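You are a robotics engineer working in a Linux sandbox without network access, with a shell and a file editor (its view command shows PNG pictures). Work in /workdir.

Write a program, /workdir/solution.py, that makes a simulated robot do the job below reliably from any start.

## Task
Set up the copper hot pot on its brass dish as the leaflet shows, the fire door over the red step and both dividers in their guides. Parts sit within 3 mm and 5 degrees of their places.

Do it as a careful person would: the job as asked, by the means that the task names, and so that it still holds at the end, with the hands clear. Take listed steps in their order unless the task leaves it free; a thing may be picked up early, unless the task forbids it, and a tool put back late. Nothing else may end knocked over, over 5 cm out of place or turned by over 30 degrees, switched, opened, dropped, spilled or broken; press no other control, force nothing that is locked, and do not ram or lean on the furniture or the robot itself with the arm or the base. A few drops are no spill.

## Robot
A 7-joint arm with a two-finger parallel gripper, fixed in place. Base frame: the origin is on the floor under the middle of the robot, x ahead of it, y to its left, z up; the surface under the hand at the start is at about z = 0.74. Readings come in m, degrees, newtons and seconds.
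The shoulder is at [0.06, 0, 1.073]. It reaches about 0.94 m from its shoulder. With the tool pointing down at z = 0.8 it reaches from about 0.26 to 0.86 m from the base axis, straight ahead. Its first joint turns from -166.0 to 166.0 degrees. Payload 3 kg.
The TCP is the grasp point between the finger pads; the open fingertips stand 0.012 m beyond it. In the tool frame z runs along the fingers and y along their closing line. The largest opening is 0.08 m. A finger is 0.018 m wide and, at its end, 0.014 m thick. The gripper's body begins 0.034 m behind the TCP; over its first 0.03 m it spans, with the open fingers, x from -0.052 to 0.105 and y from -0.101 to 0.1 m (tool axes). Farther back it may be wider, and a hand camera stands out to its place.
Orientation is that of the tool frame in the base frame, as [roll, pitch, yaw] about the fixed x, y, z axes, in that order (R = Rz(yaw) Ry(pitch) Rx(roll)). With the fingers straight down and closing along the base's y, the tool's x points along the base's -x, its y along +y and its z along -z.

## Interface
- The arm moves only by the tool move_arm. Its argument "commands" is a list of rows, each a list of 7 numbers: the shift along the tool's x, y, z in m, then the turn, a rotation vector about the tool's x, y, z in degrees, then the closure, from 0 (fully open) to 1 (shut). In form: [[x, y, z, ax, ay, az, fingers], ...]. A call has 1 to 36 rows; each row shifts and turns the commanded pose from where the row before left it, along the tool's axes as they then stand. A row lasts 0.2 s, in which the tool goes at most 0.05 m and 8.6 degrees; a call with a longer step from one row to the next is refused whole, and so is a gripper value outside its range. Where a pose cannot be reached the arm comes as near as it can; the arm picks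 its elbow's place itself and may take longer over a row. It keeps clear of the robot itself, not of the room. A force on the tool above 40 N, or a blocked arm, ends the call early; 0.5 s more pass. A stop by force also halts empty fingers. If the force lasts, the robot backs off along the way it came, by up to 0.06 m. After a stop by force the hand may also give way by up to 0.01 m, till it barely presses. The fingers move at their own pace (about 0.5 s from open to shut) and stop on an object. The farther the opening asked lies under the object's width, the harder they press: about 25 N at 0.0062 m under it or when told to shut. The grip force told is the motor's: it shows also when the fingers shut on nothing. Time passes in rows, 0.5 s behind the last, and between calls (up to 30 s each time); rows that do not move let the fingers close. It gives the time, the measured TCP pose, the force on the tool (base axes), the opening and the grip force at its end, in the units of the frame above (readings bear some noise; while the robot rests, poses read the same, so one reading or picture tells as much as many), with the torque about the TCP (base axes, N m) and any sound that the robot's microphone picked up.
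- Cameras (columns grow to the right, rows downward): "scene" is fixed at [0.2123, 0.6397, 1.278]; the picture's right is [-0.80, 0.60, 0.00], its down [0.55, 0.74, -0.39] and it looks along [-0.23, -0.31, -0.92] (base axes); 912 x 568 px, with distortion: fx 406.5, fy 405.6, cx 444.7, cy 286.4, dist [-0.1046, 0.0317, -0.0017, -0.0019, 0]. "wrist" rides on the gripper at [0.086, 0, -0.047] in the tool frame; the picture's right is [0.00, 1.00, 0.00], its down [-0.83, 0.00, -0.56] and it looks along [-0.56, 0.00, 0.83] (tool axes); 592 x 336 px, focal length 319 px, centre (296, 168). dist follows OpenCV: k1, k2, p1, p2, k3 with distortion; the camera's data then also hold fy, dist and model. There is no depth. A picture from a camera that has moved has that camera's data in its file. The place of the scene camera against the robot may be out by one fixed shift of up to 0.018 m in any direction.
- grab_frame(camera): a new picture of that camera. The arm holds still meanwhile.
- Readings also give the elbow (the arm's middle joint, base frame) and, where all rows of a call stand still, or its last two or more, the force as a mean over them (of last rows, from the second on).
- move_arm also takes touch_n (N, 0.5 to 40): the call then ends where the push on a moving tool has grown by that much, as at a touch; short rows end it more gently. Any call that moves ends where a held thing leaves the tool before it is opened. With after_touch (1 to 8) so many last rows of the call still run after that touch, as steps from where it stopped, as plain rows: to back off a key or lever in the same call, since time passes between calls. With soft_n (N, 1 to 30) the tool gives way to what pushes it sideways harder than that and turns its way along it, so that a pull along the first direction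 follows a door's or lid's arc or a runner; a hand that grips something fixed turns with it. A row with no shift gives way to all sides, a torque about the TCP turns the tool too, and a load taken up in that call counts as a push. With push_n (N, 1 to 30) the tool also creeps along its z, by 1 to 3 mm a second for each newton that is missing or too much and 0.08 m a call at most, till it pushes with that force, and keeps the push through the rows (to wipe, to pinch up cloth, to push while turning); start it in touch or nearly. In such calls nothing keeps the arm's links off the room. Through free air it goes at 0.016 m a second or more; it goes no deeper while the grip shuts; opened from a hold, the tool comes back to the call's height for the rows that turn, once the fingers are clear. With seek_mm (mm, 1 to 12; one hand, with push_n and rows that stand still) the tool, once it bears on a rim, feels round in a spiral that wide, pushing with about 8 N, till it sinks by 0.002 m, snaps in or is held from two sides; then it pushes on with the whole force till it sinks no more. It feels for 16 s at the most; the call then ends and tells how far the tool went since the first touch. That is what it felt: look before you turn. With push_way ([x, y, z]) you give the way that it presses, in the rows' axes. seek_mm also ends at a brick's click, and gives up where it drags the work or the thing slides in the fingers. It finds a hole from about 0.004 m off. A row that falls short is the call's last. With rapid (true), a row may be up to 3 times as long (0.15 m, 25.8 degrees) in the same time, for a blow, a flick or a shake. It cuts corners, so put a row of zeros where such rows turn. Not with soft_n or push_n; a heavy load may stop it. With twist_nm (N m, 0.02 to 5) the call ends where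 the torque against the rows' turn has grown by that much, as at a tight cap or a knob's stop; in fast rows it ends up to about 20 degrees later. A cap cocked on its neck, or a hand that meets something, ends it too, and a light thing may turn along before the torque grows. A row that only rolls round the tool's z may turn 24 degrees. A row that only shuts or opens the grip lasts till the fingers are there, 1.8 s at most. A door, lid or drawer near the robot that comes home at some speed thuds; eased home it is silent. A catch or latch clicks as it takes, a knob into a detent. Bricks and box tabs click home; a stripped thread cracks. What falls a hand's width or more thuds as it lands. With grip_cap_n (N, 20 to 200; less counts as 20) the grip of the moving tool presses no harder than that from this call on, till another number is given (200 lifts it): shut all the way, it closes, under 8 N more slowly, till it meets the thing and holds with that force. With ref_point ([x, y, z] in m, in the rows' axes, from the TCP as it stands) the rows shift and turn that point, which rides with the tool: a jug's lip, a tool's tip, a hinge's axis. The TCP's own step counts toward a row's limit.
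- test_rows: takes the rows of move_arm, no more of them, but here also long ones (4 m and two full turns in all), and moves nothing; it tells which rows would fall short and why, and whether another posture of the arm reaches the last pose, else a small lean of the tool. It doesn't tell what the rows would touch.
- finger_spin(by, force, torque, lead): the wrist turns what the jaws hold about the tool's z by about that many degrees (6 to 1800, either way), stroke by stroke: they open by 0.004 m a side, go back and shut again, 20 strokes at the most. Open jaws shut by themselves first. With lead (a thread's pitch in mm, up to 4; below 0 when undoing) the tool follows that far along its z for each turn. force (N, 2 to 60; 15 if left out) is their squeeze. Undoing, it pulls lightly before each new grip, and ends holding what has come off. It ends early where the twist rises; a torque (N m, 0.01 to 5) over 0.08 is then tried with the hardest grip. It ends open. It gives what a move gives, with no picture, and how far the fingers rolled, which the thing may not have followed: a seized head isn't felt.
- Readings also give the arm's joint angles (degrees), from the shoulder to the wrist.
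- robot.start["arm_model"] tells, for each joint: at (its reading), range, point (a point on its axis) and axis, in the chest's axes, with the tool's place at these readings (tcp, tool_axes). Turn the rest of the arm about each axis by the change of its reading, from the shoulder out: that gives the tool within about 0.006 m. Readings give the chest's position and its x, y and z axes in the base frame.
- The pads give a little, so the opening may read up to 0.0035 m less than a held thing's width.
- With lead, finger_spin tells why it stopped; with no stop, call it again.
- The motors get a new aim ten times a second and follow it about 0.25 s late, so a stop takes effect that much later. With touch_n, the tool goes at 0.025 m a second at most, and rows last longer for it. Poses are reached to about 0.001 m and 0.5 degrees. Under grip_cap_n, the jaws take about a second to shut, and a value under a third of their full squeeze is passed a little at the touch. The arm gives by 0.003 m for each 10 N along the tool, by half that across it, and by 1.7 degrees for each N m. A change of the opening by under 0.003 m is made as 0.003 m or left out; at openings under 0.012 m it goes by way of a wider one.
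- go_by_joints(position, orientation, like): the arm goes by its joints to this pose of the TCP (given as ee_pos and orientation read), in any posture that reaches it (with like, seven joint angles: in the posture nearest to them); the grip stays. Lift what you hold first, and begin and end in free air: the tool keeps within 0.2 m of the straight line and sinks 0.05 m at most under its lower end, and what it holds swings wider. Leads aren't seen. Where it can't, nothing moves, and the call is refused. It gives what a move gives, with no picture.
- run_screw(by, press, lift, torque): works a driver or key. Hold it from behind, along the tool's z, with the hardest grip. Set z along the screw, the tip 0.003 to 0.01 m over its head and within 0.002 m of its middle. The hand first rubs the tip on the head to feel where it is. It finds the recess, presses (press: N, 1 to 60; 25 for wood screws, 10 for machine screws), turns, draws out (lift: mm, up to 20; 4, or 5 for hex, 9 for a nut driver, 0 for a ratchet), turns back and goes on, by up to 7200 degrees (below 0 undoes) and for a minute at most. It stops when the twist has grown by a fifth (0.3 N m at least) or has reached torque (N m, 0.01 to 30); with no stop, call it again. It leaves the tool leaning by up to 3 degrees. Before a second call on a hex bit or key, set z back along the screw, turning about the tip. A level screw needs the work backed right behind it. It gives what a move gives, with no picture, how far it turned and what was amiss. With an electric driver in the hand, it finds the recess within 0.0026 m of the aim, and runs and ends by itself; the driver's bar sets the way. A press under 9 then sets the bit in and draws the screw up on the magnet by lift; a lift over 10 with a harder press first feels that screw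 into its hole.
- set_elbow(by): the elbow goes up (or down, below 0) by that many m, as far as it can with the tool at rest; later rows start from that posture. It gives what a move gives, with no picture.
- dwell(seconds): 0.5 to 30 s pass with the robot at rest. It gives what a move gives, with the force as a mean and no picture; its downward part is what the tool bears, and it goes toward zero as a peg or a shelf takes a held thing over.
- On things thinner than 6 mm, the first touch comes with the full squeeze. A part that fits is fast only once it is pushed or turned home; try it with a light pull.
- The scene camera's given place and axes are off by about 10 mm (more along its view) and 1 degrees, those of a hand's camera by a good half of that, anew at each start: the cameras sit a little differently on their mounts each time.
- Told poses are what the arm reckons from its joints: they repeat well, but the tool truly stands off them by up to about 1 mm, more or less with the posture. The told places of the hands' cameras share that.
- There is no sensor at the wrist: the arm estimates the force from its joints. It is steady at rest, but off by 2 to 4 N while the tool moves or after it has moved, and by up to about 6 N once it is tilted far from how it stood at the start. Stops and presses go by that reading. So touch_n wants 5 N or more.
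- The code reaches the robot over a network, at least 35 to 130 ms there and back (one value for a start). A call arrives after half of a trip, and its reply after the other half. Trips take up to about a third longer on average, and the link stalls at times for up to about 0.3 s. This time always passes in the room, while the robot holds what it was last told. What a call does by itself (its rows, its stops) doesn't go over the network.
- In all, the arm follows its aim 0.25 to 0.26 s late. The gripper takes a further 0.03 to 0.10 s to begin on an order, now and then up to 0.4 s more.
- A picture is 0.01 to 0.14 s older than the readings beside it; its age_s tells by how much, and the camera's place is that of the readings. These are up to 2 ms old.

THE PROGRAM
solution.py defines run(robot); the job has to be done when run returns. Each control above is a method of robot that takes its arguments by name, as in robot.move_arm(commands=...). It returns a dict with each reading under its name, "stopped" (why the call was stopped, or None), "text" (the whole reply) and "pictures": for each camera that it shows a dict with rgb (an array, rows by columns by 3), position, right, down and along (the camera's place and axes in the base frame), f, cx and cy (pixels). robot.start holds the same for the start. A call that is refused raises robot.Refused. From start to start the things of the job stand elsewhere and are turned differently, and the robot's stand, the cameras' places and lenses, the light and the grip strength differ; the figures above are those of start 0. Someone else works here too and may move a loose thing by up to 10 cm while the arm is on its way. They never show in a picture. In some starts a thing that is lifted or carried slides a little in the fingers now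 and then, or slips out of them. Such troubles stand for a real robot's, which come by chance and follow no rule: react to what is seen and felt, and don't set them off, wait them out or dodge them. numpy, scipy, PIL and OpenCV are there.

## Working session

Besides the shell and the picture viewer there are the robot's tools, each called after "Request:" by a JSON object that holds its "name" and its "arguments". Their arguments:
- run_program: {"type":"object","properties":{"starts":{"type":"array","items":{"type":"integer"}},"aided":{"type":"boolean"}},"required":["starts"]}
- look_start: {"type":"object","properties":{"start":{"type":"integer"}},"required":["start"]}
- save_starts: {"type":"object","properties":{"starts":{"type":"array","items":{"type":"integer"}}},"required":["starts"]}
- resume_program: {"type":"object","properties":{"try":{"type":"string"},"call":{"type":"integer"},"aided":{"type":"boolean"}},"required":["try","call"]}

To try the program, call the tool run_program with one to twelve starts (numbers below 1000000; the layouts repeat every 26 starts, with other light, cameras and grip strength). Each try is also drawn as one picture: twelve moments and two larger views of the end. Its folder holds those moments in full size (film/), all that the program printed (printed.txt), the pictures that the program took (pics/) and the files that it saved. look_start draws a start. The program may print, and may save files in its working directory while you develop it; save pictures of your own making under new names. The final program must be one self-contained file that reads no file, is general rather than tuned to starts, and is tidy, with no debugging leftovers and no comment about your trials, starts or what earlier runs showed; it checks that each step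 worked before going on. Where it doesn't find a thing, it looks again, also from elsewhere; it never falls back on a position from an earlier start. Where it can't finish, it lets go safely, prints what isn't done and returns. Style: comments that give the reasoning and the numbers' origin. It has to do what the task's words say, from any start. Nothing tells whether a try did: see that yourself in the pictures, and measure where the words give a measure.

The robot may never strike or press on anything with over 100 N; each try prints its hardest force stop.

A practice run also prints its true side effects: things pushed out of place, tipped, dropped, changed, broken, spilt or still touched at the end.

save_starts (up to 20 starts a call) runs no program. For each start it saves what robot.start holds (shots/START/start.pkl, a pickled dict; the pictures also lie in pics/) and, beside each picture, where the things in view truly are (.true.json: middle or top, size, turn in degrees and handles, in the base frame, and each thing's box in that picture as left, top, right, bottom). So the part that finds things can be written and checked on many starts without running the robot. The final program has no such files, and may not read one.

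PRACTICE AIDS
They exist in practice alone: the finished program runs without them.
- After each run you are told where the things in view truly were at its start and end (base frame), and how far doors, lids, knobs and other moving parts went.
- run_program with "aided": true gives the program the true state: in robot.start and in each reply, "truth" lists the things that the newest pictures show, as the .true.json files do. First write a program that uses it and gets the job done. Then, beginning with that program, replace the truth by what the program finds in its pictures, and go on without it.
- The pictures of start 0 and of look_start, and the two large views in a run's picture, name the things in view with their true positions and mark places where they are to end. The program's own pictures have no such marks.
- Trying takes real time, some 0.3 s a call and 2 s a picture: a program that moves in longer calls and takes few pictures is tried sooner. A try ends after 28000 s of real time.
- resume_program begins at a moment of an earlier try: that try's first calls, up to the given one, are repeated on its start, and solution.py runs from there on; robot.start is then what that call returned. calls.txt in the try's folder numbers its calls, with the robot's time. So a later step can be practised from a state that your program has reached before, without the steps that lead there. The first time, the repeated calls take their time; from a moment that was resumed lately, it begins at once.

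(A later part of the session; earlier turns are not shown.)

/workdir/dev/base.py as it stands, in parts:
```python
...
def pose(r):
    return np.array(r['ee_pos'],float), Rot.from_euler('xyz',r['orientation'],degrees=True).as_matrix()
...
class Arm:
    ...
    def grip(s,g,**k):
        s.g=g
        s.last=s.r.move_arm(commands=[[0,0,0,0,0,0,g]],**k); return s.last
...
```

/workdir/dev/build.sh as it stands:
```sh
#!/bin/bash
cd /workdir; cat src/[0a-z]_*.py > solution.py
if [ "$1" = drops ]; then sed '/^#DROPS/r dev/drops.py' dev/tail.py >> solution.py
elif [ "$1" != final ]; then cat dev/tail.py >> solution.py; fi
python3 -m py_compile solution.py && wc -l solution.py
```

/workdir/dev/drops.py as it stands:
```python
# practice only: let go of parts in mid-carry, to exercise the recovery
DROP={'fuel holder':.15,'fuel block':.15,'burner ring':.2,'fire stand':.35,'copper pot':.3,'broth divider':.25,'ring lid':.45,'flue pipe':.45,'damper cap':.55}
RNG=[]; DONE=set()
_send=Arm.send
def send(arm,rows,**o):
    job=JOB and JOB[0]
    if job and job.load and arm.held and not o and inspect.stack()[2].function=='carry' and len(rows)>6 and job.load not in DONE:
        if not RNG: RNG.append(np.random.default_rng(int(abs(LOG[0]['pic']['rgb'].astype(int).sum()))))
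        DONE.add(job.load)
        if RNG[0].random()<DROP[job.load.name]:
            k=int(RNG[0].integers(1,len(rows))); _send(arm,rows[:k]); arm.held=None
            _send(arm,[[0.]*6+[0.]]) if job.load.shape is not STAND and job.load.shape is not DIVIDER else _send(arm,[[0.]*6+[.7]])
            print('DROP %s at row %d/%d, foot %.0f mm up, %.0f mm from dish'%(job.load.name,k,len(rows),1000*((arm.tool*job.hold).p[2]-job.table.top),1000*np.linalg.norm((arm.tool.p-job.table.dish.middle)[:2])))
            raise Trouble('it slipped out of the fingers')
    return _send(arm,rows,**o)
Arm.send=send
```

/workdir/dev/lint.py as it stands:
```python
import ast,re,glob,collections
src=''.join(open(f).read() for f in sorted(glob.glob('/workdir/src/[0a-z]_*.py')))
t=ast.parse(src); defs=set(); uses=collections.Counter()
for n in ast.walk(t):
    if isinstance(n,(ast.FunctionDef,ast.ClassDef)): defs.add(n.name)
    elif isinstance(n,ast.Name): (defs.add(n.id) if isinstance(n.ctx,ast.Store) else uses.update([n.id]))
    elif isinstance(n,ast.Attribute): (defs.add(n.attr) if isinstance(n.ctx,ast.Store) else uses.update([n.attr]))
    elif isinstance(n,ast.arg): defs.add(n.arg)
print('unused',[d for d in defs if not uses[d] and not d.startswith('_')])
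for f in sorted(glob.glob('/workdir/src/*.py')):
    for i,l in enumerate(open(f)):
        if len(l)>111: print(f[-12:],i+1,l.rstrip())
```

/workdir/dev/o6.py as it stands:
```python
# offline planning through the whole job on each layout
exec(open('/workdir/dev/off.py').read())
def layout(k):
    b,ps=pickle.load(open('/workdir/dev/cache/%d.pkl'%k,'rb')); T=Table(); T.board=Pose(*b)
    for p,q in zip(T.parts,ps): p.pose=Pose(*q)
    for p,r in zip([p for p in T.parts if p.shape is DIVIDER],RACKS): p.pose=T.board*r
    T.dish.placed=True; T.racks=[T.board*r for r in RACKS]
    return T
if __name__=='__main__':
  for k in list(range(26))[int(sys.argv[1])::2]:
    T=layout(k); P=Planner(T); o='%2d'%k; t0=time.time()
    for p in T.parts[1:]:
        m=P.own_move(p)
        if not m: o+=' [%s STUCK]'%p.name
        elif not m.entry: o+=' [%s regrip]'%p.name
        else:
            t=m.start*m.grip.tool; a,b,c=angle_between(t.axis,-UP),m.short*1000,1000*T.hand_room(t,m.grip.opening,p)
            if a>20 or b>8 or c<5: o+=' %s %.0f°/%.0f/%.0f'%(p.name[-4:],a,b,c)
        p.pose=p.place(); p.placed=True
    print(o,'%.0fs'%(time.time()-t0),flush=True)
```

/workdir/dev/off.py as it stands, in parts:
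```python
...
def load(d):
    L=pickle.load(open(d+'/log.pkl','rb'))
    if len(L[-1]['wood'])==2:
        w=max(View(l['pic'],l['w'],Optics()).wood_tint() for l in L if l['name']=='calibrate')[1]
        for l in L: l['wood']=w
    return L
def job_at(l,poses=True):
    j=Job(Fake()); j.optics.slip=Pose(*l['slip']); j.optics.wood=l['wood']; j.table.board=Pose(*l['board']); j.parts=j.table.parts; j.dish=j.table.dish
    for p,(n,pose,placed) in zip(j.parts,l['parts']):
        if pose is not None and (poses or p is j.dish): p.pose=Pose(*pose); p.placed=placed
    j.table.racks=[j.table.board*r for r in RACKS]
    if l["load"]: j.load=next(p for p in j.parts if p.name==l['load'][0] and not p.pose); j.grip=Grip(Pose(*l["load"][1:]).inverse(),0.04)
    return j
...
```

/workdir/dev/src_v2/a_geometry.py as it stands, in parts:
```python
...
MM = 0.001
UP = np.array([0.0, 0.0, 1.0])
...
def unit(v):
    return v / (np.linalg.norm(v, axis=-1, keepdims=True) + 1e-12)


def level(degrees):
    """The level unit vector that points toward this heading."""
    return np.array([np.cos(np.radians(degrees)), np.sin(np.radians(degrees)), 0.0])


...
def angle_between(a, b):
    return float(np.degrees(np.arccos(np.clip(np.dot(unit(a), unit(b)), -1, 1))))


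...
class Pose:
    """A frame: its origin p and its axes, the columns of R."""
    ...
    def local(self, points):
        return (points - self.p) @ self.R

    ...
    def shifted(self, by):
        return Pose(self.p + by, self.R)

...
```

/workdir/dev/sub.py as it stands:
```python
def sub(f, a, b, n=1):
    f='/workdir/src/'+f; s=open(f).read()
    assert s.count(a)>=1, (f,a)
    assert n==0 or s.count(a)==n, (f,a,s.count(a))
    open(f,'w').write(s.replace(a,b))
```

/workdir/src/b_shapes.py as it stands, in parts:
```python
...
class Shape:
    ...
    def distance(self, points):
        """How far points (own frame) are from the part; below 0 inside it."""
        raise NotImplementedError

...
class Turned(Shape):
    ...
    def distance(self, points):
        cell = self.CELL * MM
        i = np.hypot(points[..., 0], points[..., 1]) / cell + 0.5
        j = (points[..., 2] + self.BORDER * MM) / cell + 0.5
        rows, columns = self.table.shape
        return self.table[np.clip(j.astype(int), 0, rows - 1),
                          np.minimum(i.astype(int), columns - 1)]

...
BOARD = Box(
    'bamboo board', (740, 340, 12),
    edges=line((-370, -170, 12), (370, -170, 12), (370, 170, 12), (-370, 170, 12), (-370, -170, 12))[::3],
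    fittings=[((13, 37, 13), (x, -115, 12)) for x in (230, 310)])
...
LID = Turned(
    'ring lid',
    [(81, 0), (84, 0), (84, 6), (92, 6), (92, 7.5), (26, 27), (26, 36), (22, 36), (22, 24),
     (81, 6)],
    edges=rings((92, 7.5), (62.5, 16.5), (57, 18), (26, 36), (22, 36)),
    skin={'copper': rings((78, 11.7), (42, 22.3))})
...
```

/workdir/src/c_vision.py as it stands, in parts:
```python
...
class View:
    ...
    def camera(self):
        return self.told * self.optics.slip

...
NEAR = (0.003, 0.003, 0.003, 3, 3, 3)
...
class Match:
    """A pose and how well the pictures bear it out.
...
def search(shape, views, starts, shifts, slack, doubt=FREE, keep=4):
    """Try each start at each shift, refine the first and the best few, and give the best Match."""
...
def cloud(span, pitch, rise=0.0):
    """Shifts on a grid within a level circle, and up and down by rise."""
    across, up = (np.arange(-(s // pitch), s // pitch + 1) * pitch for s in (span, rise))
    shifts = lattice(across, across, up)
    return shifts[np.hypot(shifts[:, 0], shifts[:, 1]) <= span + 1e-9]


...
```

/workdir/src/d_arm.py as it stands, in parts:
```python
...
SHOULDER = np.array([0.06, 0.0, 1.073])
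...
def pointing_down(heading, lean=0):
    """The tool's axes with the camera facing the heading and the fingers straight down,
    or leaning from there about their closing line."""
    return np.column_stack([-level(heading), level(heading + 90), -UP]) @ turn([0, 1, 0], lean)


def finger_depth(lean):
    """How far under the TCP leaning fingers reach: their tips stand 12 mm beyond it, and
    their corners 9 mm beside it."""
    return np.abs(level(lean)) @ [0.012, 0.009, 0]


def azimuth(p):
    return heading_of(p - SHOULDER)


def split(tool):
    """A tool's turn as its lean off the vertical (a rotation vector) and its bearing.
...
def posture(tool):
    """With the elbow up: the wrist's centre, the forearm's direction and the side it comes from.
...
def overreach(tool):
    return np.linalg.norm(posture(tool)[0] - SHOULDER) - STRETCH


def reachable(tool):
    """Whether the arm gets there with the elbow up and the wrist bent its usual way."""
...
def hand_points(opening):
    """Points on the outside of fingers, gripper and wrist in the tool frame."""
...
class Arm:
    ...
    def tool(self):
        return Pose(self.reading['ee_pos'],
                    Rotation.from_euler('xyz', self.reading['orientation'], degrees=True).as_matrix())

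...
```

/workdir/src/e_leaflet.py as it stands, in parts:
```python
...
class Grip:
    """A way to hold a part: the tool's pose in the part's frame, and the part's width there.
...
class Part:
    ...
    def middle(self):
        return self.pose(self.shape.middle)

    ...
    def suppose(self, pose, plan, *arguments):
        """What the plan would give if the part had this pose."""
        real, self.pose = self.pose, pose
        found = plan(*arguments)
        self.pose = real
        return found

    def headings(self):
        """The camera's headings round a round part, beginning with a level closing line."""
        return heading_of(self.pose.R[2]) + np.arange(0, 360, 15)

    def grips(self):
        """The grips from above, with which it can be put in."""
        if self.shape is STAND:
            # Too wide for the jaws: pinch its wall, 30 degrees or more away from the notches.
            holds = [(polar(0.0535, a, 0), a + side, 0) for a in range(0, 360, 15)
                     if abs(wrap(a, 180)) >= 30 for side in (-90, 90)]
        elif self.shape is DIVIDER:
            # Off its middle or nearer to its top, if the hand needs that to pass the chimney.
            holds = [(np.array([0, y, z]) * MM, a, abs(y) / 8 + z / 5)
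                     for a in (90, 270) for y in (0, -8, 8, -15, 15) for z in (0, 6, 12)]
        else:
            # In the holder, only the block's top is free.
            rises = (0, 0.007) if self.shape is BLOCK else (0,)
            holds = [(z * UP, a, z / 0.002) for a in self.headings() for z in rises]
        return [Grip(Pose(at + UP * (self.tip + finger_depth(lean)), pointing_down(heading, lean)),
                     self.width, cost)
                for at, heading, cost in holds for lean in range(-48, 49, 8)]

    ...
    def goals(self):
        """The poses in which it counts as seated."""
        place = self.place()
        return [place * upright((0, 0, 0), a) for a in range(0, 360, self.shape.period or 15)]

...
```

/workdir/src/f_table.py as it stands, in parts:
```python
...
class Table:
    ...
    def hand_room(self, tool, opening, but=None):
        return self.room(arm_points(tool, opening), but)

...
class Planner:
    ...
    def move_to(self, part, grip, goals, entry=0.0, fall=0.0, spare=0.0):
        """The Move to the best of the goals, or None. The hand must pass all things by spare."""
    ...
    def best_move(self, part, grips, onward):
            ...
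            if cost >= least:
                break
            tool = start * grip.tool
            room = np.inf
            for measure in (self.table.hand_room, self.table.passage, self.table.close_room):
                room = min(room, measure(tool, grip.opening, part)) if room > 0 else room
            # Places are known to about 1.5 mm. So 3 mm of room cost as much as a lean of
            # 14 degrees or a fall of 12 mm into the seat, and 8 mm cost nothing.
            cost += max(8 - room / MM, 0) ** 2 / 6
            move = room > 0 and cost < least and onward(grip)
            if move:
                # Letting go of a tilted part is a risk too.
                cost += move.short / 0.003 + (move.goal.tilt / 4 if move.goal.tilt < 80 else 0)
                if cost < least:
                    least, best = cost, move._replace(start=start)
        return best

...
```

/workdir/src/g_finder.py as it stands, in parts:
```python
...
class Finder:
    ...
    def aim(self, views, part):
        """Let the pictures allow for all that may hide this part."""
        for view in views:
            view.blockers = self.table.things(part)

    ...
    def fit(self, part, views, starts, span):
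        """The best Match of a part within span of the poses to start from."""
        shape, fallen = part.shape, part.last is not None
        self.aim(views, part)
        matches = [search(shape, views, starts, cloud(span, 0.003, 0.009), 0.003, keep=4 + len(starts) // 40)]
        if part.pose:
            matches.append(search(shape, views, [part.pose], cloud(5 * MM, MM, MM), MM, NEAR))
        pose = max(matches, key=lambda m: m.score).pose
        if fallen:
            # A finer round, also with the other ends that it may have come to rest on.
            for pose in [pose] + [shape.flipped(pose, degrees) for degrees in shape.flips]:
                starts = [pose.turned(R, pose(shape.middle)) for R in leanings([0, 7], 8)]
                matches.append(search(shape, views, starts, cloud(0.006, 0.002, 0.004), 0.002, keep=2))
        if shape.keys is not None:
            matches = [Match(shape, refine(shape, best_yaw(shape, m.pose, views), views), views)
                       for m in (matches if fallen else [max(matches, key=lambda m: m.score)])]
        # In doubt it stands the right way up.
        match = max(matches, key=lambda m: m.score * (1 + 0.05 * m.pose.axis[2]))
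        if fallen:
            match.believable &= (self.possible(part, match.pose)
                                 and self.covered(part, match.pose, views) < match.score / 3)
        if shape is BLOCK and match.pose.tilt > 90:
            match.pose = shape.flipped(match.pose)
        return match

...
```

View /tmp/a.png

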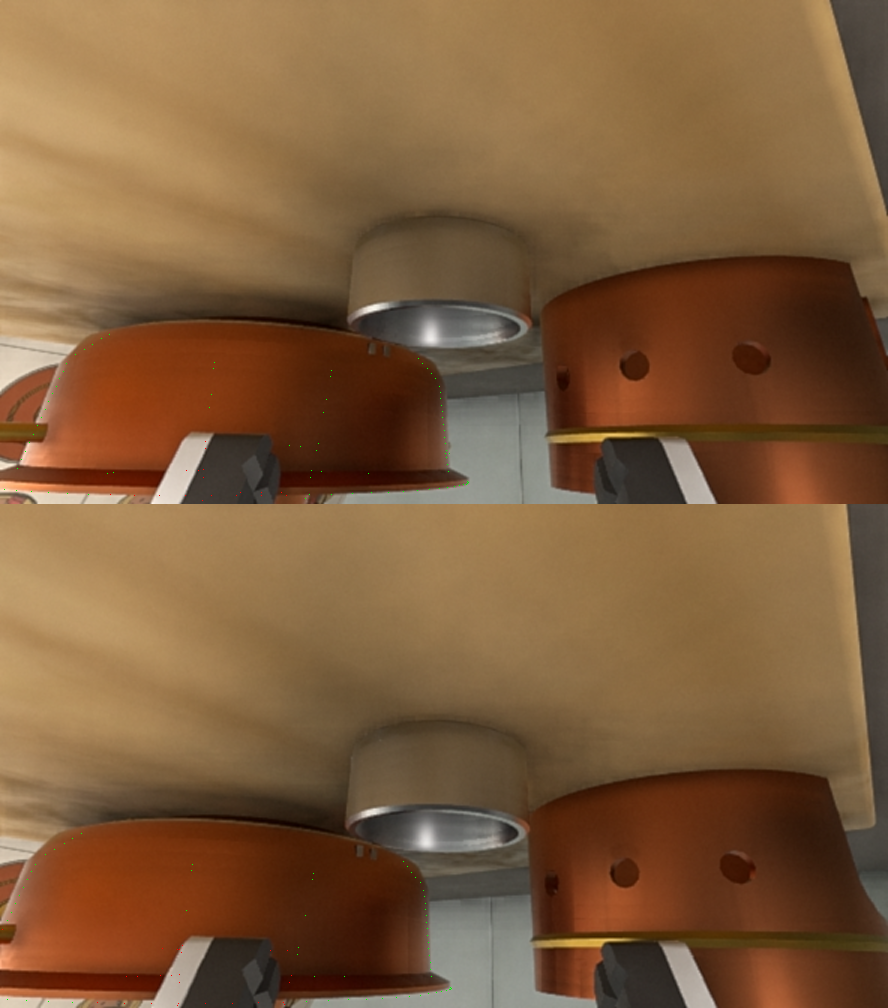

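```bash
cd /workdir && grep -n -A12 "^LID\|^POT " src/b_shapes.py | head -60; cat > dev/o11.py <<'E'
exec(open('/workdir/dev/off.py').read())
L=load('/workdir/runs/031_start1022')
j=job_at(L[48]); p=j.parts[8]; T=j.table
az=azimuth(p.pose.p); print('board',T.board.p,T.board.yaw,BOARD.half,'lid in board',T.board.local(p.pose.p)*1000)
for rel in (0,180):
  for lean in range(-64,65,4):
    g=Grip(Pose(UP*(p.tip+finger_depth(lean)),pointing_down(az+rel,lean)),p.width); t=Pose(p.pose.p)*g.tool
    if overreach(t)>.03: continue
    pts=hand_points(g.opening)
    print(rel,lean,'over %.0f'%(overreach(t)*1000),reachable(t),'body %.1f'%(1000*p.shape.distance(g.tool(pts[pts[:,2]<-.03])).min()),'room %.1f'%(1000*T.hand_room(t,g.opening,p)),'seat',bool(j.planner.move_to(p,g,p.goals(),p.entry,p.fall)))
E
python3 dev/o11.py; grep -h -A3 "no longer where" runs/0[123]*/full.txt | grep -c "no longer"; python3 - <<'E'
import glob,re,numpy as np
for f in sorted(glob.glob('/workdir/runs/0[23]*/full.txt')):
    L=open(f).read().split('\n'); last={}
    for i,l in enumerate(L):
        m=re.match(r'   locate   (.{13}) at \[(.*?)\]',l)
        if m: last[m[1].strip()]=np.array(m[2].split(),float)
        if 'no longer' in l or 'do not agree' in l or 'has been moved' in l:
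            n=l.split(':')[0]
            for k in L[i:i+8]:
                m=re.match(r'   seek     (.{13}) at \[(.*?)\]',k)
                if m and m[1].strip()==n and n in last: print(f[14:27],n,last[n].round(),(np.array(m[2].split(),float)-last[n]).round()); break
E
```

```text
199:POT = Turned(
200-    'copper pot',
201-    [(47, 0), (50, 0), (50, 8), (72, 8), (83, 20), (88, 61), (97, 61), (97, 64), (86, 64),
202-     (81, 22), (71, 12), (28, 12), (25, 50), (21, 80), (20.5, 102), (18.3, 102), (18.3, 80),
203-     (25, 8), (47, 8)],
204-    edges=rings((97, 64), (86, 64), (20.5, 102), (18.3, 102)),
205-    skin={'steel': rings((91, 64), (50, 12)), 'copper': rings((21, 90), (24, 60))},
206-    keys=both_sides(np.concatenate(
207-        [line((x, -11, 52), (x, 11, 52)) for x in (110, 115)]
208-        + [line((x, y0, 50), (x, y1, 50)) for x in (-4, 4) for y0, y1 in ((27, 35), (73, 83))])),
209-    key_skin={'brass': both_sides(line((98, -18, 52), (107, -18, 52), (112.5, -12, 52),
210-                                       (112.5, 12, 52), (107, 18, 52), (98, 18, 52)))},
211-    period=180,
--
223:LID = Turned(
224-    'ring lid',
225-    [(81, 0), (84, 0), (84, 6), (92, 6), (92, 7.5), (26, 27), (26, 36), (22, 36), (22, 24),
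226-     (81, 6)],
227-    edges=rings((92, 7.5), (62.5, 16.5), (57, 18), (26, 36), (22, 36)),
228-    skin={'copper': rings((78, 11.7), (42, 22.3))})
229-
230-FLUE = Turned(
231-    'flue pipe',
232-    [(13, 0), (15, 0), (16.5, 2), (16.5, 10), (21.3, 10), (21.3, 14), (19.7, 17), (18.3, 59),
233-     (20, 60), (20, 63), (16, 63), (16, 20), (13, 10)],
234-    edges=rings((20, 63), (16, 63), (21.3, 10), (15.5, 0.5), (13, 0)),
235-    skin={'copper': rings((18.6, 52), (19, 38), (19.5, 24))},
board [0.3 0.7 0.7] 0.29822105043094693 [0.4 0.2 0. ] lid in board [266.2  84.2  11.5]
0 -64 over 5 False body 0.0 room -19.8 seat False
0 -60 over 0 False body 4.3 room -11.6 seat False
0 -56 over -3 False body 4.0 room -4.9 seat False
0 -52 over -5 False body 3.2 room -5.5 seat True
0 -48 over -5 False body 9.6 room -2.7 seat True
0 -44 over -4 False body 12.2 room -0.5 seat True
0 -40 over -1 True body 15.2 room 1.8 seat True
0 -36 over 3 False body 20.5 room 5.8 seat True
0 -32 over 9 False body 26.5 room 16.1 seat True
0 -28 over 16 False body 29.6 room 22.5 seat True
0 -24 over 24 False body 31.1 room 27.5 seat True
180 24 over 24 False body 31.1 room 27.5 seat True
180 28 over 16 False body 29.6 room 22.5 seat True
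180 32 over 9 False body 27.7 room 16.1 seat True
180 36 over 3 False body 25.7 room 5.8 seat True
180 40 over -1 True body 23.4 room 1.8 seat True
180 44 over -4 False body 21.3 room -0.5 seat True
180 48 over -5 False body 18.8 room 0.8 seat True
180 52 over -5 False body 13.9 room 1.8 seat True
180 56 over -3 False body 8.7 room 2.6 seat True
180 60 over 0 False body 3.5 room -2.8 seat True
180 64 over 5 False body -1.6 room -18.8 seat True
39
026_start1003 copper pot [404. 644. 802.] [-48. -50.   0.]
026_start1003 broth divider [603. 189. 773.] [ 57. -56.  -0.]
028_start1007 fuel block [246. 544. 766.] [-11.  65.   1.]
028_start1008 broth divider [533. 261. 775.] [ 1. -1. -2.]
028_start1008 broth divider [533. 261. 775.] [ 1. -1. -2.]
028_start1008 broth divider [590. 205. 775.] [-56.  56.  -2.]
028_start1009 copper pot [170. 724. 802.] [-53. -42.   0.]
028_start1009 broth divider [391. 260. 773.] [-69. -74.  -6.]
028_start1009 broth divider [391. 260. 773.] [ 64. -55.  -6.]
028_start1010 fuel holder [375. 300. 762.] [57. -2. -0.]
028_start1012 damper cap [536. 186. 766.] [-22.  66.   1.]
031_start1021 fire stand [-45. 517. 782.] [30. -8.  0.]
031_start1023 fuel holder [ 63. 555. 762.] [58. 66. -1.]
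```

```bash
cd /workdir && cat > dev/o12.py <<'E'
exec(open('/workdir/dev/o6.py').read().split("if __name__")[0])
for k in range(26):
    T=layout(k); o='%2d board %s %3.0f lid %s'%(k,(T.board.p[:2]*1000).round(),T.board.yaw,(T.board.local(T.parts[8].pose.p)[:2]*1000).round())
    d=[(np.linalg.norm(p.pose.p+UP*(p.tip+.015)-SHOULDER),p.name) for p in T.parts[1:]]
    print(o,['%.3f %s'%x for x in sorted(d)[::-1][:2]])
E
python3 dev/o12.py
```

```text
 0 board [211. 674.]  -0 lid [250.  88.] ['0.905 ring lid', '0.783 copper pot']
 1 board [447. 504.] -45 lid [261.  94.] ['0.800 copper pot', '0.797 ring lid']
 2 board [556. 398.] -45 lid [223.  96.] ['0.833 ring lid', '0.755 copper pot']
 3 board [260. 623.]   0 lid [235.  83.] ['0.875 ring lid', '0.773 broth divider']
 4 board [558. 395.] -45 lid [310.  50.] ['0.829 ring lid', '0.754 copper pot']
 5 board [261. 673.]   0 lid [278.  49.] ['0.910 ring lid', '0.808 broth divider']
 6 board [212. 674.]  -0 lid [295.  67.] ['0.908 ring lid', '0.783 copper pot']
 7 board [261. 625.]  -0 lid [285.  43.] ['0.871 ring lid', '0.775 broth divider']
 8 board [261. 673.]   0 lid [265.  85.] ['0.933 ring lid', '0.808 broth divider']
 9 board [262. 674.]  -0 lid [199.  60.] ['0.882 ring lid', '0.809 broth divider']
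10 board [521. 431.] -45 lid [282.  55.] ['0.799 ring lid', '0.766 copper pot']
11 board [449. 504.] -45 lid [307.  52.] ['0.800 copper pot', '0.772 ring lid']
12 board [378. 574.] -45 lid [282.  62.] ['0.845 copper pot', '0.793 fire stand']
13 board [211. 672.]  -0 lid [257. 111.] ['0.926 ring lid', '0.781 copper pot']
14 board [518. 434.] -45 lid [207.  45.] ['0.766 copper pot', '0.765 ring lid']
15 board [519. 433.] -45 lid [280.  35.] ['0.783 ring lid', '0.767 copper pot']
16 board [449. 503.] -45 lid [236.  94.] ['0.799 copper pot', '0.792 ring lid']
17 board [210. 624.]   0 lid [245. 107.] ['0.877 ring lid', '0.743 broth divider']
18 board [210. 724.]  -0 lid [263.  47.] ['0.918 ring lid', '0.829 copper pot']
19 board [378. 575.] -45 lid [299. 121.] ['0.845 copper pot', '0.812 ring lid']
20 board [448. 504.] -45 lid [270. 104.] ['0.808 ring lid', '0.806 copper pot']
21 board [308. 504.] -45 lid [212.  99.] ['0.768 copper pot', '0.709 fire stand']
22 board [589. 292.] -45 lid [272.  70.] ['0.834 ring lid', '0.725 broth divider']
23 board [312. 624.]  -0 lid [272.  27.] ['0.879 ring lid', '0.808 broth divider']
24 board [592. 290.] -45 lid [314. 123.] ['0.899 ring lid', '0.726 broth divider']
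25 board [308. 504.] -45 lid [259.  52.] ['0.796 copper pot', '0.699 fire stand']
```

```bash
cd /workdir && python3 - <<'E'
import sys; sys.path.insert(0,'dev')
from sub import sub
sub('src/e_leaflet.py','''        else:
            # In the holder, only the block's top is free.''','''        elif self.shape is LID:
            # At the edge of the arm's reach, the pads, 18 mm wide, may take its neck short of the middle.
            holds = [(MM * off * level(a), a, abs(off)) for a in self.headings() for off in (0, -3, 3, -6, 6)]
        else:
            # In the holder, only the block's top is free.''')
sub('src/f_table.py','''max(8 - room / MM, 0) ** 2 / 6''','''max(8 - room / MM, 0) ** 3 / 30''')
sub('src/g_finder.py','''            self.aim(views, part)
            sight = Match(part.shape, part.pose, views)
            if sight.count < 60 or sight.seen < 0.3:
                continue
            # What was seen from afar only may be 5 mm off.
            match = search(part.shape, views, [part.pose], cloud(0.006, 0.002, 0.004), 0.002, NEAR)''','''            # From less than 17 degrees above, a part shows too little of its rims to be judged.
            above = [view for view in views if unit(view.camera.p - part.middle)[2] > 0.3]
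            self.aim(above, part)
            sight = Match(part.shape, part.pose, above)
            if sight.count < 60 or sight.seen < 0.3:
                continue
            # What was seen from afar only may be 5 mm off.
            match = search(part.shape, above, [part.pose], cloud(0.006, 0.002, 0.004), 0.002, NEAR)''')
E
sed -n 260,300p src/c_vision.py; cat > dev/o11.py <<'E'
exec(open('/workdir/dev/off.py').read())
L=load('/workdir/runs/031_start1022')
j=job_at(L[48]); p=j.parts[8]; T=j.table
az=azimuth(p.pose.p)
for d in range(-6,13,2):
    t0=time.time(); m=p.suppose(p.pose.shifted(d*MM*level(az)),j.planner.own_move,p)
    if m:
        t=m.start*m.grip.tool
        print(d,round(m.grip.lean),m.entry,(m.grip.tool.p*1000).round(),'over %.1f room %.1f bearing %.0f'%(overreach(t)*1000,1000*T.hand_room(t,m.grip.opening,p),split(t)[1]),'%.1fs'%(time.time()-t0))
    else: print(d,None)
for n in (44,48,52):
    g=Grip(Pose(UP*(p.tip+finger_depth(n)),pointing_down(az+180,n)),p.width); t=Pose(p.pose.p)*g.tool
    w,f,s=posture(t); print(n,angle_between(f,t.axis),s@level(azimuth(w)),split(t)[1])
E
python3 dev/o11.py
```

```text
            _, pixels, normals = view.trace(shape, pose, keyed)
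            if len(pixels):
                offsets, clear = view.nearest_edges(pixels, normals, 1.5)
                hits.append((clear * np.exp(-(offsets / 1.0) ** 2))[view.open[view.cells(pixels)]])
                total += len(pixels)
            for name, patch in view.patches(shape, pose, keyed):
                cells = view.cells(view.project(patch))
                tints.append(view.colour(name)[cells][view.open[cells]])
        hits, tints = np.concatenate(hits), np.concatenate(tints)
        self.score = (hits - CHANCE).sum() + TINT * tints.sum()
        self.edges = hits.sum() / max(len(hits), 1)
        self.colour = 0.5 + tints.sum() / max(2 * len(tints), 1)
        self.count, self.seen = len(hits), len(hits) / total
        self.believable = (self.edges > shape.feigned and self.colour > max(0.3, 1.4 - 2 * self.edges)
                           and self.seen > 0.15 and len(tints) >= 8)


def best_yaw(shape, pose, views):
    """Turn the part about its own axis to where its keys show best."""
    poses = [pose * upright((0, 0, 0), a) for a in np.arange(-shape.period / 2, shape.period / 2, 2.0)]
    return max(poses, key=lambda p: sum(v.scores(shape, p, np.zeros((1, 3)), 2 * MM, True)[0] for v in views))


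def best_shift(shape, pose, views, shifts, slack):
    scores = sum(view.scores(shape, pose, shifts, slack) for view in views)
    return scores.max(), pose.shifted(shifts[scores.argmax()])


def search(shape, views, starts, shifts, slack, doubt=FREE, keep=4):
    """Try each start at each shift, refine the first and the best few, and give the best Match."""
    tried = [best_shift(shape, start, views, shifts, slack) for start in starts]
    tried[1:] = sorted(tried[1:], key=lambda t: -t[0])
    # A rim has two edges close together, and refining may catch the wrong one of them.
    # So a second search on a fine grid looks for a better hold nearby.
    fine = lattice(*[np.arange(-4, 5) * 0.8 * MM if d > MM else [0] for d in doubt[:3]])
    poses = []
    for _, pose in tried[:keep]:
        poses.append(refine(shape, pose, views, doubt, keyed=False))
        _, pose = best_shift(shape, pose, views, fine, 0.8 * MM)
        poses.append(refine(shape, pose, views, doubt, keyed=False, reaches=(2, 2, 1.5, 1.5)))
    return max((Match(shape, pose, views, keyed=False) for pose in poses), key=lambda m: m.score)
-6 40 0.044 [ 0.  0. 43.] over -4.8 room 11.4 bearing 13 0.1s
-4 40 0.044 [ 0.  0. 43.] over -2.9 room 11.4 bearing 13 0.1s
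-2 40 0.044 [ 0.  0. 43.] over -1.1 room 11.4 bearing 13 0.1s
0 None
2 None
4 None
6 None
8 None
10 None
12 None
44 9.433346950536823 -0.7193398003342615 180.0
48 3.6439241363282626 -0.6691306063483319 180.0
52 1.5497384653643882 -0.6156614753238546 180.0Traceback (most recent call last):
  File "<stdin>", line 3, in <module>
  File "/workdir/dev/sub.py", line 2, in sub
    f='/workdir/src/'+f; s=open(f).read()
                           ~~~~^^^
FileNotFoundError: [Errno 2] No such file or directory: '/workdir/src/src/e_leaflet.py'
```

```bash
cd /workdir && python3 - <<'E'
import sys; sys.path.insert(0,'dev')
from sub import sub
sub('e_leaflet.py','''        else:
            # In the holder, only the block's top is free.''','''        elif self.shape is LID:
            # At the edge of the arm's reach, the pads, 18 mm wide, may take its neck short of the middle.
            holds = [(MM * off * level(a), a, abs(off)) for a in self.headings() for off in (0, -3, 3, -6, 6)]
        else:
            # In the holder, only the block's top is free.''')
sub('f_table.py','''max(8 - room / MM, 0) ** 2 / 6''','''max(8 - room / MM, 0) ** 3 / 30''')
sub('g_finder.py','''            self.aim(views, part)
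            sight = Match(part.shape, part.pose, views)
            if sight.count < 60 or sight.seen < 0.3:
                continue
            # What was seen from afar only may be 5 mm off.
            match = search(part.shape, views, [part.pose], cloud(0.006, 0.002, 0.004), 0.002, NEAR)''','''            # From less than 17 degrees above, a part shows too little of its rims to be judged.
            above = [view for view in views if unit(view.camera.p - part.middle)[2] > 0.3]
            self.aim(above, part)
            sight = Match(part.shape, part.pose, above)
            if sight.count < 60 or sight.seen < 0.3:
                continue
            # What was seen from afar only may be 5 mm off.
            match = search(part.shape, above, [part.pose], cloud(0.006, 0.002, 0.004), 0.002, NEAR)''')
E
python3 dev/o11.py; grep -h "feel take.*lean [345][0-9]" runs/0[23]*/full.txt | wc -l;  grep -h -B1 -A2 "move ring lid.*world lean [345][0-9]/" runs/0[0-3]*/full.txt | head -40
```

```text
-6 40 0.044 [ 0.  0. 43.] over -4.8 room 11.4 bearing 13 0.2s
-4 40 0.044 [ 0.  0. 43.] over -2.9 room 11.4 bearing 13 0.2s
-2 40 0.044 [ 0.  0. 43.] over -1.1 room 11.4 bearing 13 0.2s
0 40 0.044 [-1. -3. 43.] over -1.9 room 11.4 bearing 13 0.2s
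2 40 0.044 [-1. -3. 43.] over -0.1 room 11.4 bearing 13 0.2s
4 40 0.044 [-2. -6. 43.] over -0.9 room 11.3 bearing 13 0.2s
6 None
8 None
10 None
12 None
44 9.433346950536823 -0.7193398003342615 180.0
48 3.6439241363282626 -0.6691306063483319 180.0
52 1.5497384653643882 -0.6156614753238546 180.0
12
   locate   ring lid      at [468.1 783.5 770.3] tilt 0.4 e0.86 c0.98 s1.00
   move ring lid from tilt 0 to seat tilt 0: width 52 part lean 40 world lean 40/40 room 11.4 short 0, call 166
   feel take: short 0.8 lean 41 bearing 12 [0.6, -1.5, 0.4]
   width 52.6
--
   locate   ring lid      err [ 0.   0.1 -0.9] tilt 42.9/43 e0.78 c0.84 s1.00
move ring lid from tilt 43 to seat tilt 0: width 52 part lean 0 world lean 43/0 room 33.9 short 0, call 268
   feel take: short 0.8 lean 43 bearing 20 [0.6, 0.4, -0.3]
   width 52.2
--
   locate   ring lid      err [-0.4  0.4  0.1] tilt 0.3/0 e0.88 c0.95 s1.00
   move ring lid from tilt 0 to seat tilt 0: width 52 part lean 32 world lean 32/32 room 26.8 short 0, call 206
   feel take: short 0.4 lean 32 bearing 16 [-0.5, -1.4, 0.0]
   width 52.3
--
   locate   ring lid      at [527.7 757.7 768.9] tilt 0.4 e0.83 c0.91 s1.00
   move ring lid from tilt 0 to seat tilt 0: width 52 part lean 40 world lean 40/40 room 9.4 short 0, call 166
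   feel take: short 0.5 lean 40 bearing 6 [-2.5, -1.2, 0.9]
   width 52.9
```

```bash
cd /workdir && python3 dev/lint.py; (python3 dev/o6.py 0 & python3 dev/o6.py 1; wait) | sort -n | cut -c1-120; dev/build.sh
```

```text
unused []
 0  lid 25°/0/20 4s
 1 3s
 2 lder 32°/0/9 lock 20°/6/12 3s
 3 ider 0°/0/5 4s
 4 3s
 5  lid 32°/0/27 2s
 6 lock 21°/6/11  lid 24°/0/28 3s
 7 lder 26°/0/8 lock 29°/6/9 ider 0°/3/2 4s
 8  lid 40°/0/7 5s
 9 5s
10 [fuel block regrip] 11s
11 lock 25°/6/10 4s
12 3s
13 ider 8°/11/4  lid 40°/0/12 4s
14 lock 23°/6/8 4s
15 4s
16 lder 1°/0/3 4s
17 4s
18 lock 29°/6/10  lid 32°/0/27 4s
19 pipe 0°/0/4 3s
20 4s
21 pipe 24°/0/23 3s
22 2s
23 4s
24  lid 26°/0/26 pipe 0°/0/5 4s
25 ider 0°/0/5 4s
2060 solution.py
```

Request:
{"name": "run_program", "arguments": {"starts": [1048,1025,1026,1027,1028,1029,1030,1031]}}

```text
start 1048: the program ran to its end; ended at 791 s after 297 calls; force stops 1, the hardest at 40 N; side effects: none; picture: runs/032_start1048/film.png
truly, at the start (base frame, m): fuel holder middle [0.062, 0.555, 0.763], turned 0.0 degrees; fuel block middle [0.228, 0.578, 0.766], turned -69.0 degrees; burner ring middle [0.21, 0.492, 0.761], turned -19.0 degrees; fire stand middle [-0.091, 0.56, 0.783], turned 14.0 degrees; copper pot middle [0.03, 0.741, 0.803], turned 0.0 degrees; broth divider middle [0.492, 0.56, 0.774], turned 0.0 degrees; broth divider middle [0.572, 0.56, 0.774], turned 0.0 degrees; ring lid middle [0.526, 0.758, 0.77], turned 107.0 degrees; flue pipe middle [0.393, 0.585, 0.783], turned 114.0 degrees; damper cap middle [0.318, 0.57, 0.766], turned 98.0 degrees
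truly, at the end (base frame, m): burner ring middle [0.263, 0.721, 0.784], turned 11.0 degrees; copper pot middle [0.262, 0.721, 0.862], turned 4.0 degrees; ring lid middle [0.262, 0.722, 0.887], turned 138.0 degrees; flue pipe middle [0.291, 0.616, 0.773], turned 122.0 degrees; damper cap middle [0.318, 0.568, 0.766], turned 98.0 degrees; bamboo board middle [0.262, 0.675, 0.752], turned 0.0 degrees; brass dish middle [0.262, 0.72, 0.76], turned 0.0 degrees
   [call 176 t=432] STOP stopped in row 15: the force on the tool passed its limit at 40 N (the at [0.2615, 0.7204, 0.912]
   [call 193 t=470] STOP stopped in row 10: the held thing left the tool; the commanded pose is at [0.323, 0.6572, 0.9539]
flue pipe: it slipped out of the fingers
seek flue pipe, call 194 pic 52
check_stack: dish moved [0. 0. 0.] 0.0
make_room flue pipe, call 210 pic 60
flue pipe: there is no way to take hold of it
make_room flue pipe, call 215 pic 62
flue pipe: there is no way to take hold of it
make_room flue pipe, call 220 pic 64
flue pipe: there is no way to take hold of it
make_room flue pipe, call 225 pic 66
flue pipe: there is no way to take hold of it
make_room flue pipe, call 230 pic 68
flue pipe: there is no way to take hold of it
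make_room flue pipe, call 235 pic 70
flue pipe: there is no way to take hold of it
make_room flue pipe, call 240 pic 72
flue pipe: there is no way to take hold of it
make_room flue pipe, call 245 pic 74
flue pipe: there is no way to take hold of it
make_room flue pipe, call 250 pic 76
flue pipe: there is no way to take hold of it
make_room flue pipe, call 255 pic 78
flue pipe: there is no way to take hold of it
make_room flue pipe, call 260 pic 80
flue pipe: there is no way to take hold of it
make_room flue pipe, call 265 pic 82
flue pipe: there is no way to take hold of it
make_room flue pipe, call 270 pic 84
cpu 176 s, 94 pictures

start 1025: the program ran to its end; ended at 558 s after 223 calls; force stops 0; side effects: none; picture: runs/032_start1025/film.png
truly, at the start (base frame, m): fuel holder middle [0.279, 0.525, 0.763], turned -158.0 degrees; fuel block middle [0.188, 0.502, 0.76], turned -139.0 degrees; burner ring middle [0.525, 0.375, 0.765], turned 38.0 degrees; fire stand middle [0.156, 0.646, 0.783], turned -45.0 degrees; copper pot middle [0.333, 0.715, 0.803], turned -45.0 degrees; broth divider middle [0.532, 0.26, 0.774], turned -45.0 degrees; broth divider middle [0.588, 0.204, 0.774], turned -45.0 degrees; ring lid middle [0.702, 0.323, 0.77], turned 127.0 degrees; flue pipe middle [0.39, 0.387, 0.783], turned -8.0 degrees; damper cap middle [0.31, 0.443, 0.766], turned -136.0 degrees
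truly, at the end (base frame, m): fire stand middle [0.482, 0.537, 0.788], turned -44.0 degrees; copper pot middle [0.481, 0.537, 0.862], turned -43.0 degrees; ring lid middle [0.481, 0.536, 0.887], turned 144.0 degrees; flue pipe middle [0.482, 0.536, 0.934], turned -8.0 degrees; damper cap middle [0.482, 0.536, 0.973], turned -135.0 degrees; brass dish middle [0.482, 0.536, 0.76], turned -45.0 degrees; bamboo board middle [0.45, 0.504, 0.752], turned -45.0 degrees; hot pot leaflet middle [0.565, 0.864, 0.873], turned -32.0 degrees
copper pot: it is no longer where it was
seek copper pot, call 101 pic 32
The hot pot is set up.
cpu 103 s, 64 pictures

start 1026: the program ran to its end; ended at 949 s after 362 calls; force stops 0; side effects: none; picture: runs/032_start1026/film.png
truly, at the start (base frame, m): fuel holder middle [0.153, 0.631, 0.763], turned -45.0 degrees; fuel block middle [0.351, 0.456, 0.766], turned -47.0 degrees; burner ring middle [0.267, 0.518, 0.765], turned -45.0 degrees; fire stand middle [0.046, 0.742, 0.783], turned -142.0 degrees; copper pot middle [0.262, 0.786, 0.803], turned -45.0 degrees; broth divider middle [0.461, 0.331, 0.774], turned -45.0 degrees; broth divider middle [0.518, 0.274, 0.774], turned -45.0 degrees; ring lid middle [0.622, 0.418, 0.77], turned -132.0 degrees; flue pipe middle [0.383, 0.349, 0.783], turned 16.0 degrees; damper cap middle [0.285, 0.408, 0.759], turned 173.0 degrees; bamboo board middle [0.38, 0.575, 0.752], turned -45.0 degrees; brass dish middle [0.412, 0.607, 0.76], turned -45.0 degrees
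truly, at the end (base frame, m): fire stand middle [0.412, 0.607, 0.788], turned -47.0 degrees; copper pot middle [0.413, 0.607, 0.862], turned -46.0 degrees; ring lid middle [0.412, 0.607, 0.887], turned -118.0 degrees; flue pipe middle [0.413, 0.607, 0.934], turned 138.0 degrees; damper cap middle [0.242, 0.561, 0.766], turned 171.0 degrees; bamboo board middle [0.38, 0.575, 0.752], turned -45.0 degrees; brass dish middle [0.412, 0.607, 0.76], turned -45.0 degrees
NOT SEATED fire stand [ 0.2  1.  -0.3] tilt 0.1 rel dish [0.2 1.1 4.7]
   [call 199 t=484] STOP stopped in row 11: the held thing left the tool; the commanded pose is at [0.4277, 0.4803, 0.9389]
flue pipe: it slipped out of the fingers
seek flue pipe, call 200 pic 55
make_room flue pipe, call 208 pic 59
move damper cap from tilt 29 to board tilt 0: width 16 part lean 8 world lean 22/8 room 7.9 short 0, call 212
   [call 222 t=538] STOP stopped in row 10: the held thing left the tool; the commanded pose is at [0.2398, 0.5222, 0.8144]
flue pipe: it slipped out of the fingers
seek damper cap, call 223 pic 62
move flue pipe from tilt 92 to board tilt 0: width 39 part lean 40 world lean 53/40 room 1.9 short 0, call 231
make_room damper cap, call 265 pic 74
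damper cap: there is no way to take hold of it
make_room damper cap, call 270 pic 76
damper cap: there is no way to take hold of it
make_room damper cap, call 275 pic 78
damper cap: there is no way to take hold of it
make_room damper cap, call 280 pic 80
damper cap: there is no way to take hold of it
make_room damper cap, call 285 pic 82
damper cap: there is no way to take hold of it
make_room damper cap, call 290 pic 84
damper cap: there is no way to take hold of it
make_room damper cap, call 295 pic 86
damper cap: there is no way to take hold of it
make_room damper cap, call 300 pic 88
damper cap: there is no way to take hold of it
make_room damper cap, call 305 pic 90
damper cap: there is no way to take hold of it
make_room damper cap, call 310 pic 92
damper cap: there is no way to take hold of it
cpu 208 s, 112 pictures

start 1027: the program ran to its end; ended at 505 s after 212 calls; force stops 0; side effects: none; picture: runs/032_start1027/film.png
truly, at the start (base frame, m): fuel holder middle [0.018, 0.59, 0.763], turned 8.0 degrees; fuel block middle [0.095, 0.52, 0.766], turned -74.0 degrees; burner ring middle [0.201, 0.52, 0.765], turned -124.0 degrees; fire stand middle [-0.096, 0.567, 0.783], turned 0.0 degrees; copper pot middle [-0.02, 0.741, 0.803], turned 0.0 degrees; broth divider middle [0.442, 0.56, 0.774], turned 0.0 degrees; broth divider middle [0.522, 0.56, 0.774], turned 0.0 degrees; ring lid middle [0.468, 0.784, 0.77], turned -123.0 degrees; flue pipe middle [0.403, 0.546, 0.783], turned -84.0 degrees; damper cap middle [0.286, 0.518, 0.766], turned -32.0 degrees; bamboo board middle [0.212, 0.675, 0.752], turned 0.0 degrees; brass dish middle [0.212, 0.72, 0.76], turned 0.0 degrees
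truly, at the end (base frame, m): burner ring middle [0.212, 0.72, 0.784], turned -123.0 degrees; fire stand middle [0.213, 0.719, 0.788], turned 1.0 degrees; copper pot middle [0.212, 0.72, 0.862], turned 1.0 degrees; ring lid middle [0.212, 0.72, 0.887], turned -78.0 degrees; flue pipe middle [0.212, 0.72, 0.934], turned -68.0 degrees; damper cap middle [0.212, 0.721, 0.973], turned -31.0 degrees; brass dish middle [0.212, 0.72, 0.76], turned 0.0 degrees; bamboo board middle [0.212, 0.675, 0.752], turned 0.0 degrees; hot pot leaflet middle [-0.006, 1.015, 0.873], turned 11.0 degrees
The hot pot is set up.
cpu 74 s, 59 pictures

start 1028: the program ran to its end; ended at 520 s after 217 calls; force stops 0; side effects: none; picture: runs/032_start1028/film.png
truly, at the start (base frame, m): fuel holder middle [0.321, 0.498, 0.763], turned -44.0 degrees; fuel block middle [0.255, 0.434, 0.76], turned 17.0 degrees; burner ring middle [0.423, 0.354, 0.765], turned -126.0 degrees; fire stand middle [0.206, 0.575, 0.783], turned -21.0 degrees; copper pot middle [0.404, 0.644, 0.803], turned -45.0 degrees; broth divider middle [0.602, 0.189, 0.774], turned -45.0 degrees; broth divider middle [0.659, 0.133, 0.774], turned -45.0 degrees; ring lid middle [0.697, 0.32, 0.77], turned 54.0 degrees; flue pipe middle [0.56, 0.242, 0.783], turned 177.0 degrees; damper cap middle [0.592, 0.099, 0.757], turned -12.0 degrees
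truly, at the end (base frame, m): fire stand middle [0.553, 0.465, 0.788], turned -45.0 degrees; copper pot middle [0.554, 0.466, 0.862], turned -45.0 degrees; ring lid middle [0.553, 0.465, 0.887], turned 38.0 degrees; flue pipe middle [0.553, 0.465, 0.934], turned -168.0 degrees; damper cap middle [0.553, 0.466, 0.973], turned 18.0 degrees; brass dish middle [0.553, 0.465, 0.76], turned -45.0 degrees; bamboo board middle [0.521, 0.433, 0.752], turned -45.0 degrees
The hot pot is set up.
cpu 74 s, 60 pictures

start 1029: the program ran to its end; ended at 523 s after 223 calls; force stops 0; side effects: none; picture: runs/032_start1029/film.png
truly, at the start (base frame, m): fuel holder middle [0.325, 0.518, 0.763], turned -111.0 degrees; fuel block middle [0.475, 0.303, 0.766], turned 134.0 degrees; burner ring middle [0.431, 0.392, 0.765], turned -49.0 degrees; fire stand middle [0.167, 0.578, 0.78], turned -62.0 degrees; copper pot middle [0.404, 0.644, 0.803], turned -45.0 degrees; broth divider middle [0.602, 0.19, 0.774], turned -45.0 degrees; broth divider middle [0.659, 0.133, 0.774], turned -45.0 degrees; ring lid middle [0.742, 0.259, 0.77], turned -53.0 degrees; flue pipe middle [0.329, 0.407, 0.783], turned -114.0 degrees; damper cap middle [0.519, 0.172, 0.757], turned 168.0 degrees; bamboo board middle [0.521, 0.433, 0.752], turned -45.0 degrees; brass dish middle [0.553, 0.465, 0.76], turned -45.0 degrees
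truly, at the end (base frame, m): fire stand middle [0.554, 0.466, 0.788], turned -44.0 degrees; copper pot middle [0.555, 0.466, 0.862], turned -44.0 degrees; ring lid middle [0.557, 0.465, 0.887], turned -24.0 degrees; flue pipe middle [0.555, 0.466, 0.934], turned -129.0 degrees; damper cap middle [0.554, 0.466, 0.973], turned -176.0 degrees; brass dish middle [0.553, 0.465, 0.76], turned -45.0 degrees; bamboo board middle [0.521, 0.433, 0.752], turned -45.0 degrees
burner ring: it is no longer where it was
seek burner ring, call 63 pic 22
The hot pot is set up.
cpu 76 s, 64 pictures

start 1030: the program ran to its end; ended at 593 s after 243 calls; force stops 0; side effects: none; picture: runs/032_start1030/film.png
truly, at the start (base frame, m): fuel holder middle [0.245, 0.603, 0.763], turned 43.0 degrees; fuel block middle [0.319, 0.369, 0.759], turned 79.0 degrees; burner ring middle [0.302, 0.524, 0.765], turned 125.0 degrees; fire stand middle [0.123, 0.662, 0.783], turned 103.0 degrees; copper pot middle [0.333, 0.715, 0.803], turned -45.0 degrees; broth divider middle [0.532, 0.26, 0.774], turned -45.0 degrees; broth divider middle [0.588, 0.204, 0.774], turned -45.0 degrees; ring lid middle [0.682, 0.404, 0.77], turned -108.0 degrees; flue pipe middle [0.513, 0.297, 0.783], turned 47.0 degrees; damper cap middle [0.421, 0.366, 0.766], turned 8.0 degrees
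truly, at the end (base frame, m): fire stand middle [0.483, 0.536, 0.788], turned -45.0 degrees; copper pot middle [0.483, 0.536, 0.862], turned -46.0 degrees; ring lid middle [0.482, 0.536, 0.887], turned -83.0 degrees; flue pipe middle [0.483, 0.537, 0.934], turned 63.0 degrees; damper cap middle [0.484, 0.536, 0.973], turned 23.0 degrees; brass dish middle [0.482, 0.536, 0.76], turned -45.0 degrees; bamboo board middle [0.45, 0.504, 0.752], turned -45.0 degrees
burner ring: it is no longer where it was
seek burner ring, call 67 pic 24
   [call 159 t=380] STOP stopped in row 5: the held thing left the tool; the commanded pose is  at [0.5457, 0.2785, 0.879]
broth divider: it slipped out of the fingers
seek broth divider, call 160 pic 49
The hot pot is set up.
cpu 106 s, 71 pictures

start 1031: the program ran to its end; ended at 579 s after 242 calls; force stops 0; side effects: none; picture: runs/032_start1031/film.png
truly, at the start (base frame, m): fuel holder middle [0.012, 0.505, 0.763], turned 0.0 degrees; fuel block middle [0.09, 0.505, 0.766], turned 0.0 degrees; burner ring middle [0.2, 0.448, 0.763], turned -95.0 degrees; fire stand middle [-0.119, 0.494, 0.783], turned -44.0 degrees; copper pot middle [-0.02, 0.691, 0.803], turned 0.0 degrees; broth divider middle [0.442, 0.51, 0.774], turned 0.0 degrees; broth divider middle [0.522, 0.51, 0.774], turned 0.0 degrees; ring lid middle [0.456, 0.731, 0.77], turned 73.0 degrees; flue pipe middle [0.378, 0.468, 0.783], turned 172.0 degrees; damper cap middle [0.288, 0.484, 0.766], turned 37.0 degrees; bamboo board middle [0.212, 0.625, 0.752], turned 0.0 degrees; brass dish middle [0.212, 0.67, 0.76], turned 0.0 degrees
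truly, at the end (base frame, m): copper pot middle [0.212, 0.67, 0.862], turned 2.0 degrees; ring lid middle [0.212, 0.669, 0.887], turned 60.0 degrees; flue pipe middle [0.212, 0.671, 0.934], turned -171.0 degrees; damper cap middle [0.212, 0.671, 0.973], turned 38.0 degrees; brass dish middle [0.213, 0.669, 0.76], turned -1.0 degrees; bamboo board middle [0.212, 0.625, 0.752], turned 0.0 degrees; hot pot leaflet middle [0.004, 0.966, 0.873], turned 13.0 degrees
NOT SEATED copper pot [-0.3  0.  -0.2] tilt 0.2 rel dish [-0.3  0.1 58.1]
   [call 178 t=418] STOP stopped in row 5: the held thing left the tool; the commanded pose is  at [0.4568, 0.7308, 0.8238]
ring lid: it slipped out of the fingers
seek ring lid, call 179 pic 50
The hot pot is set up.
cpu 96 s, 67 pictures
```

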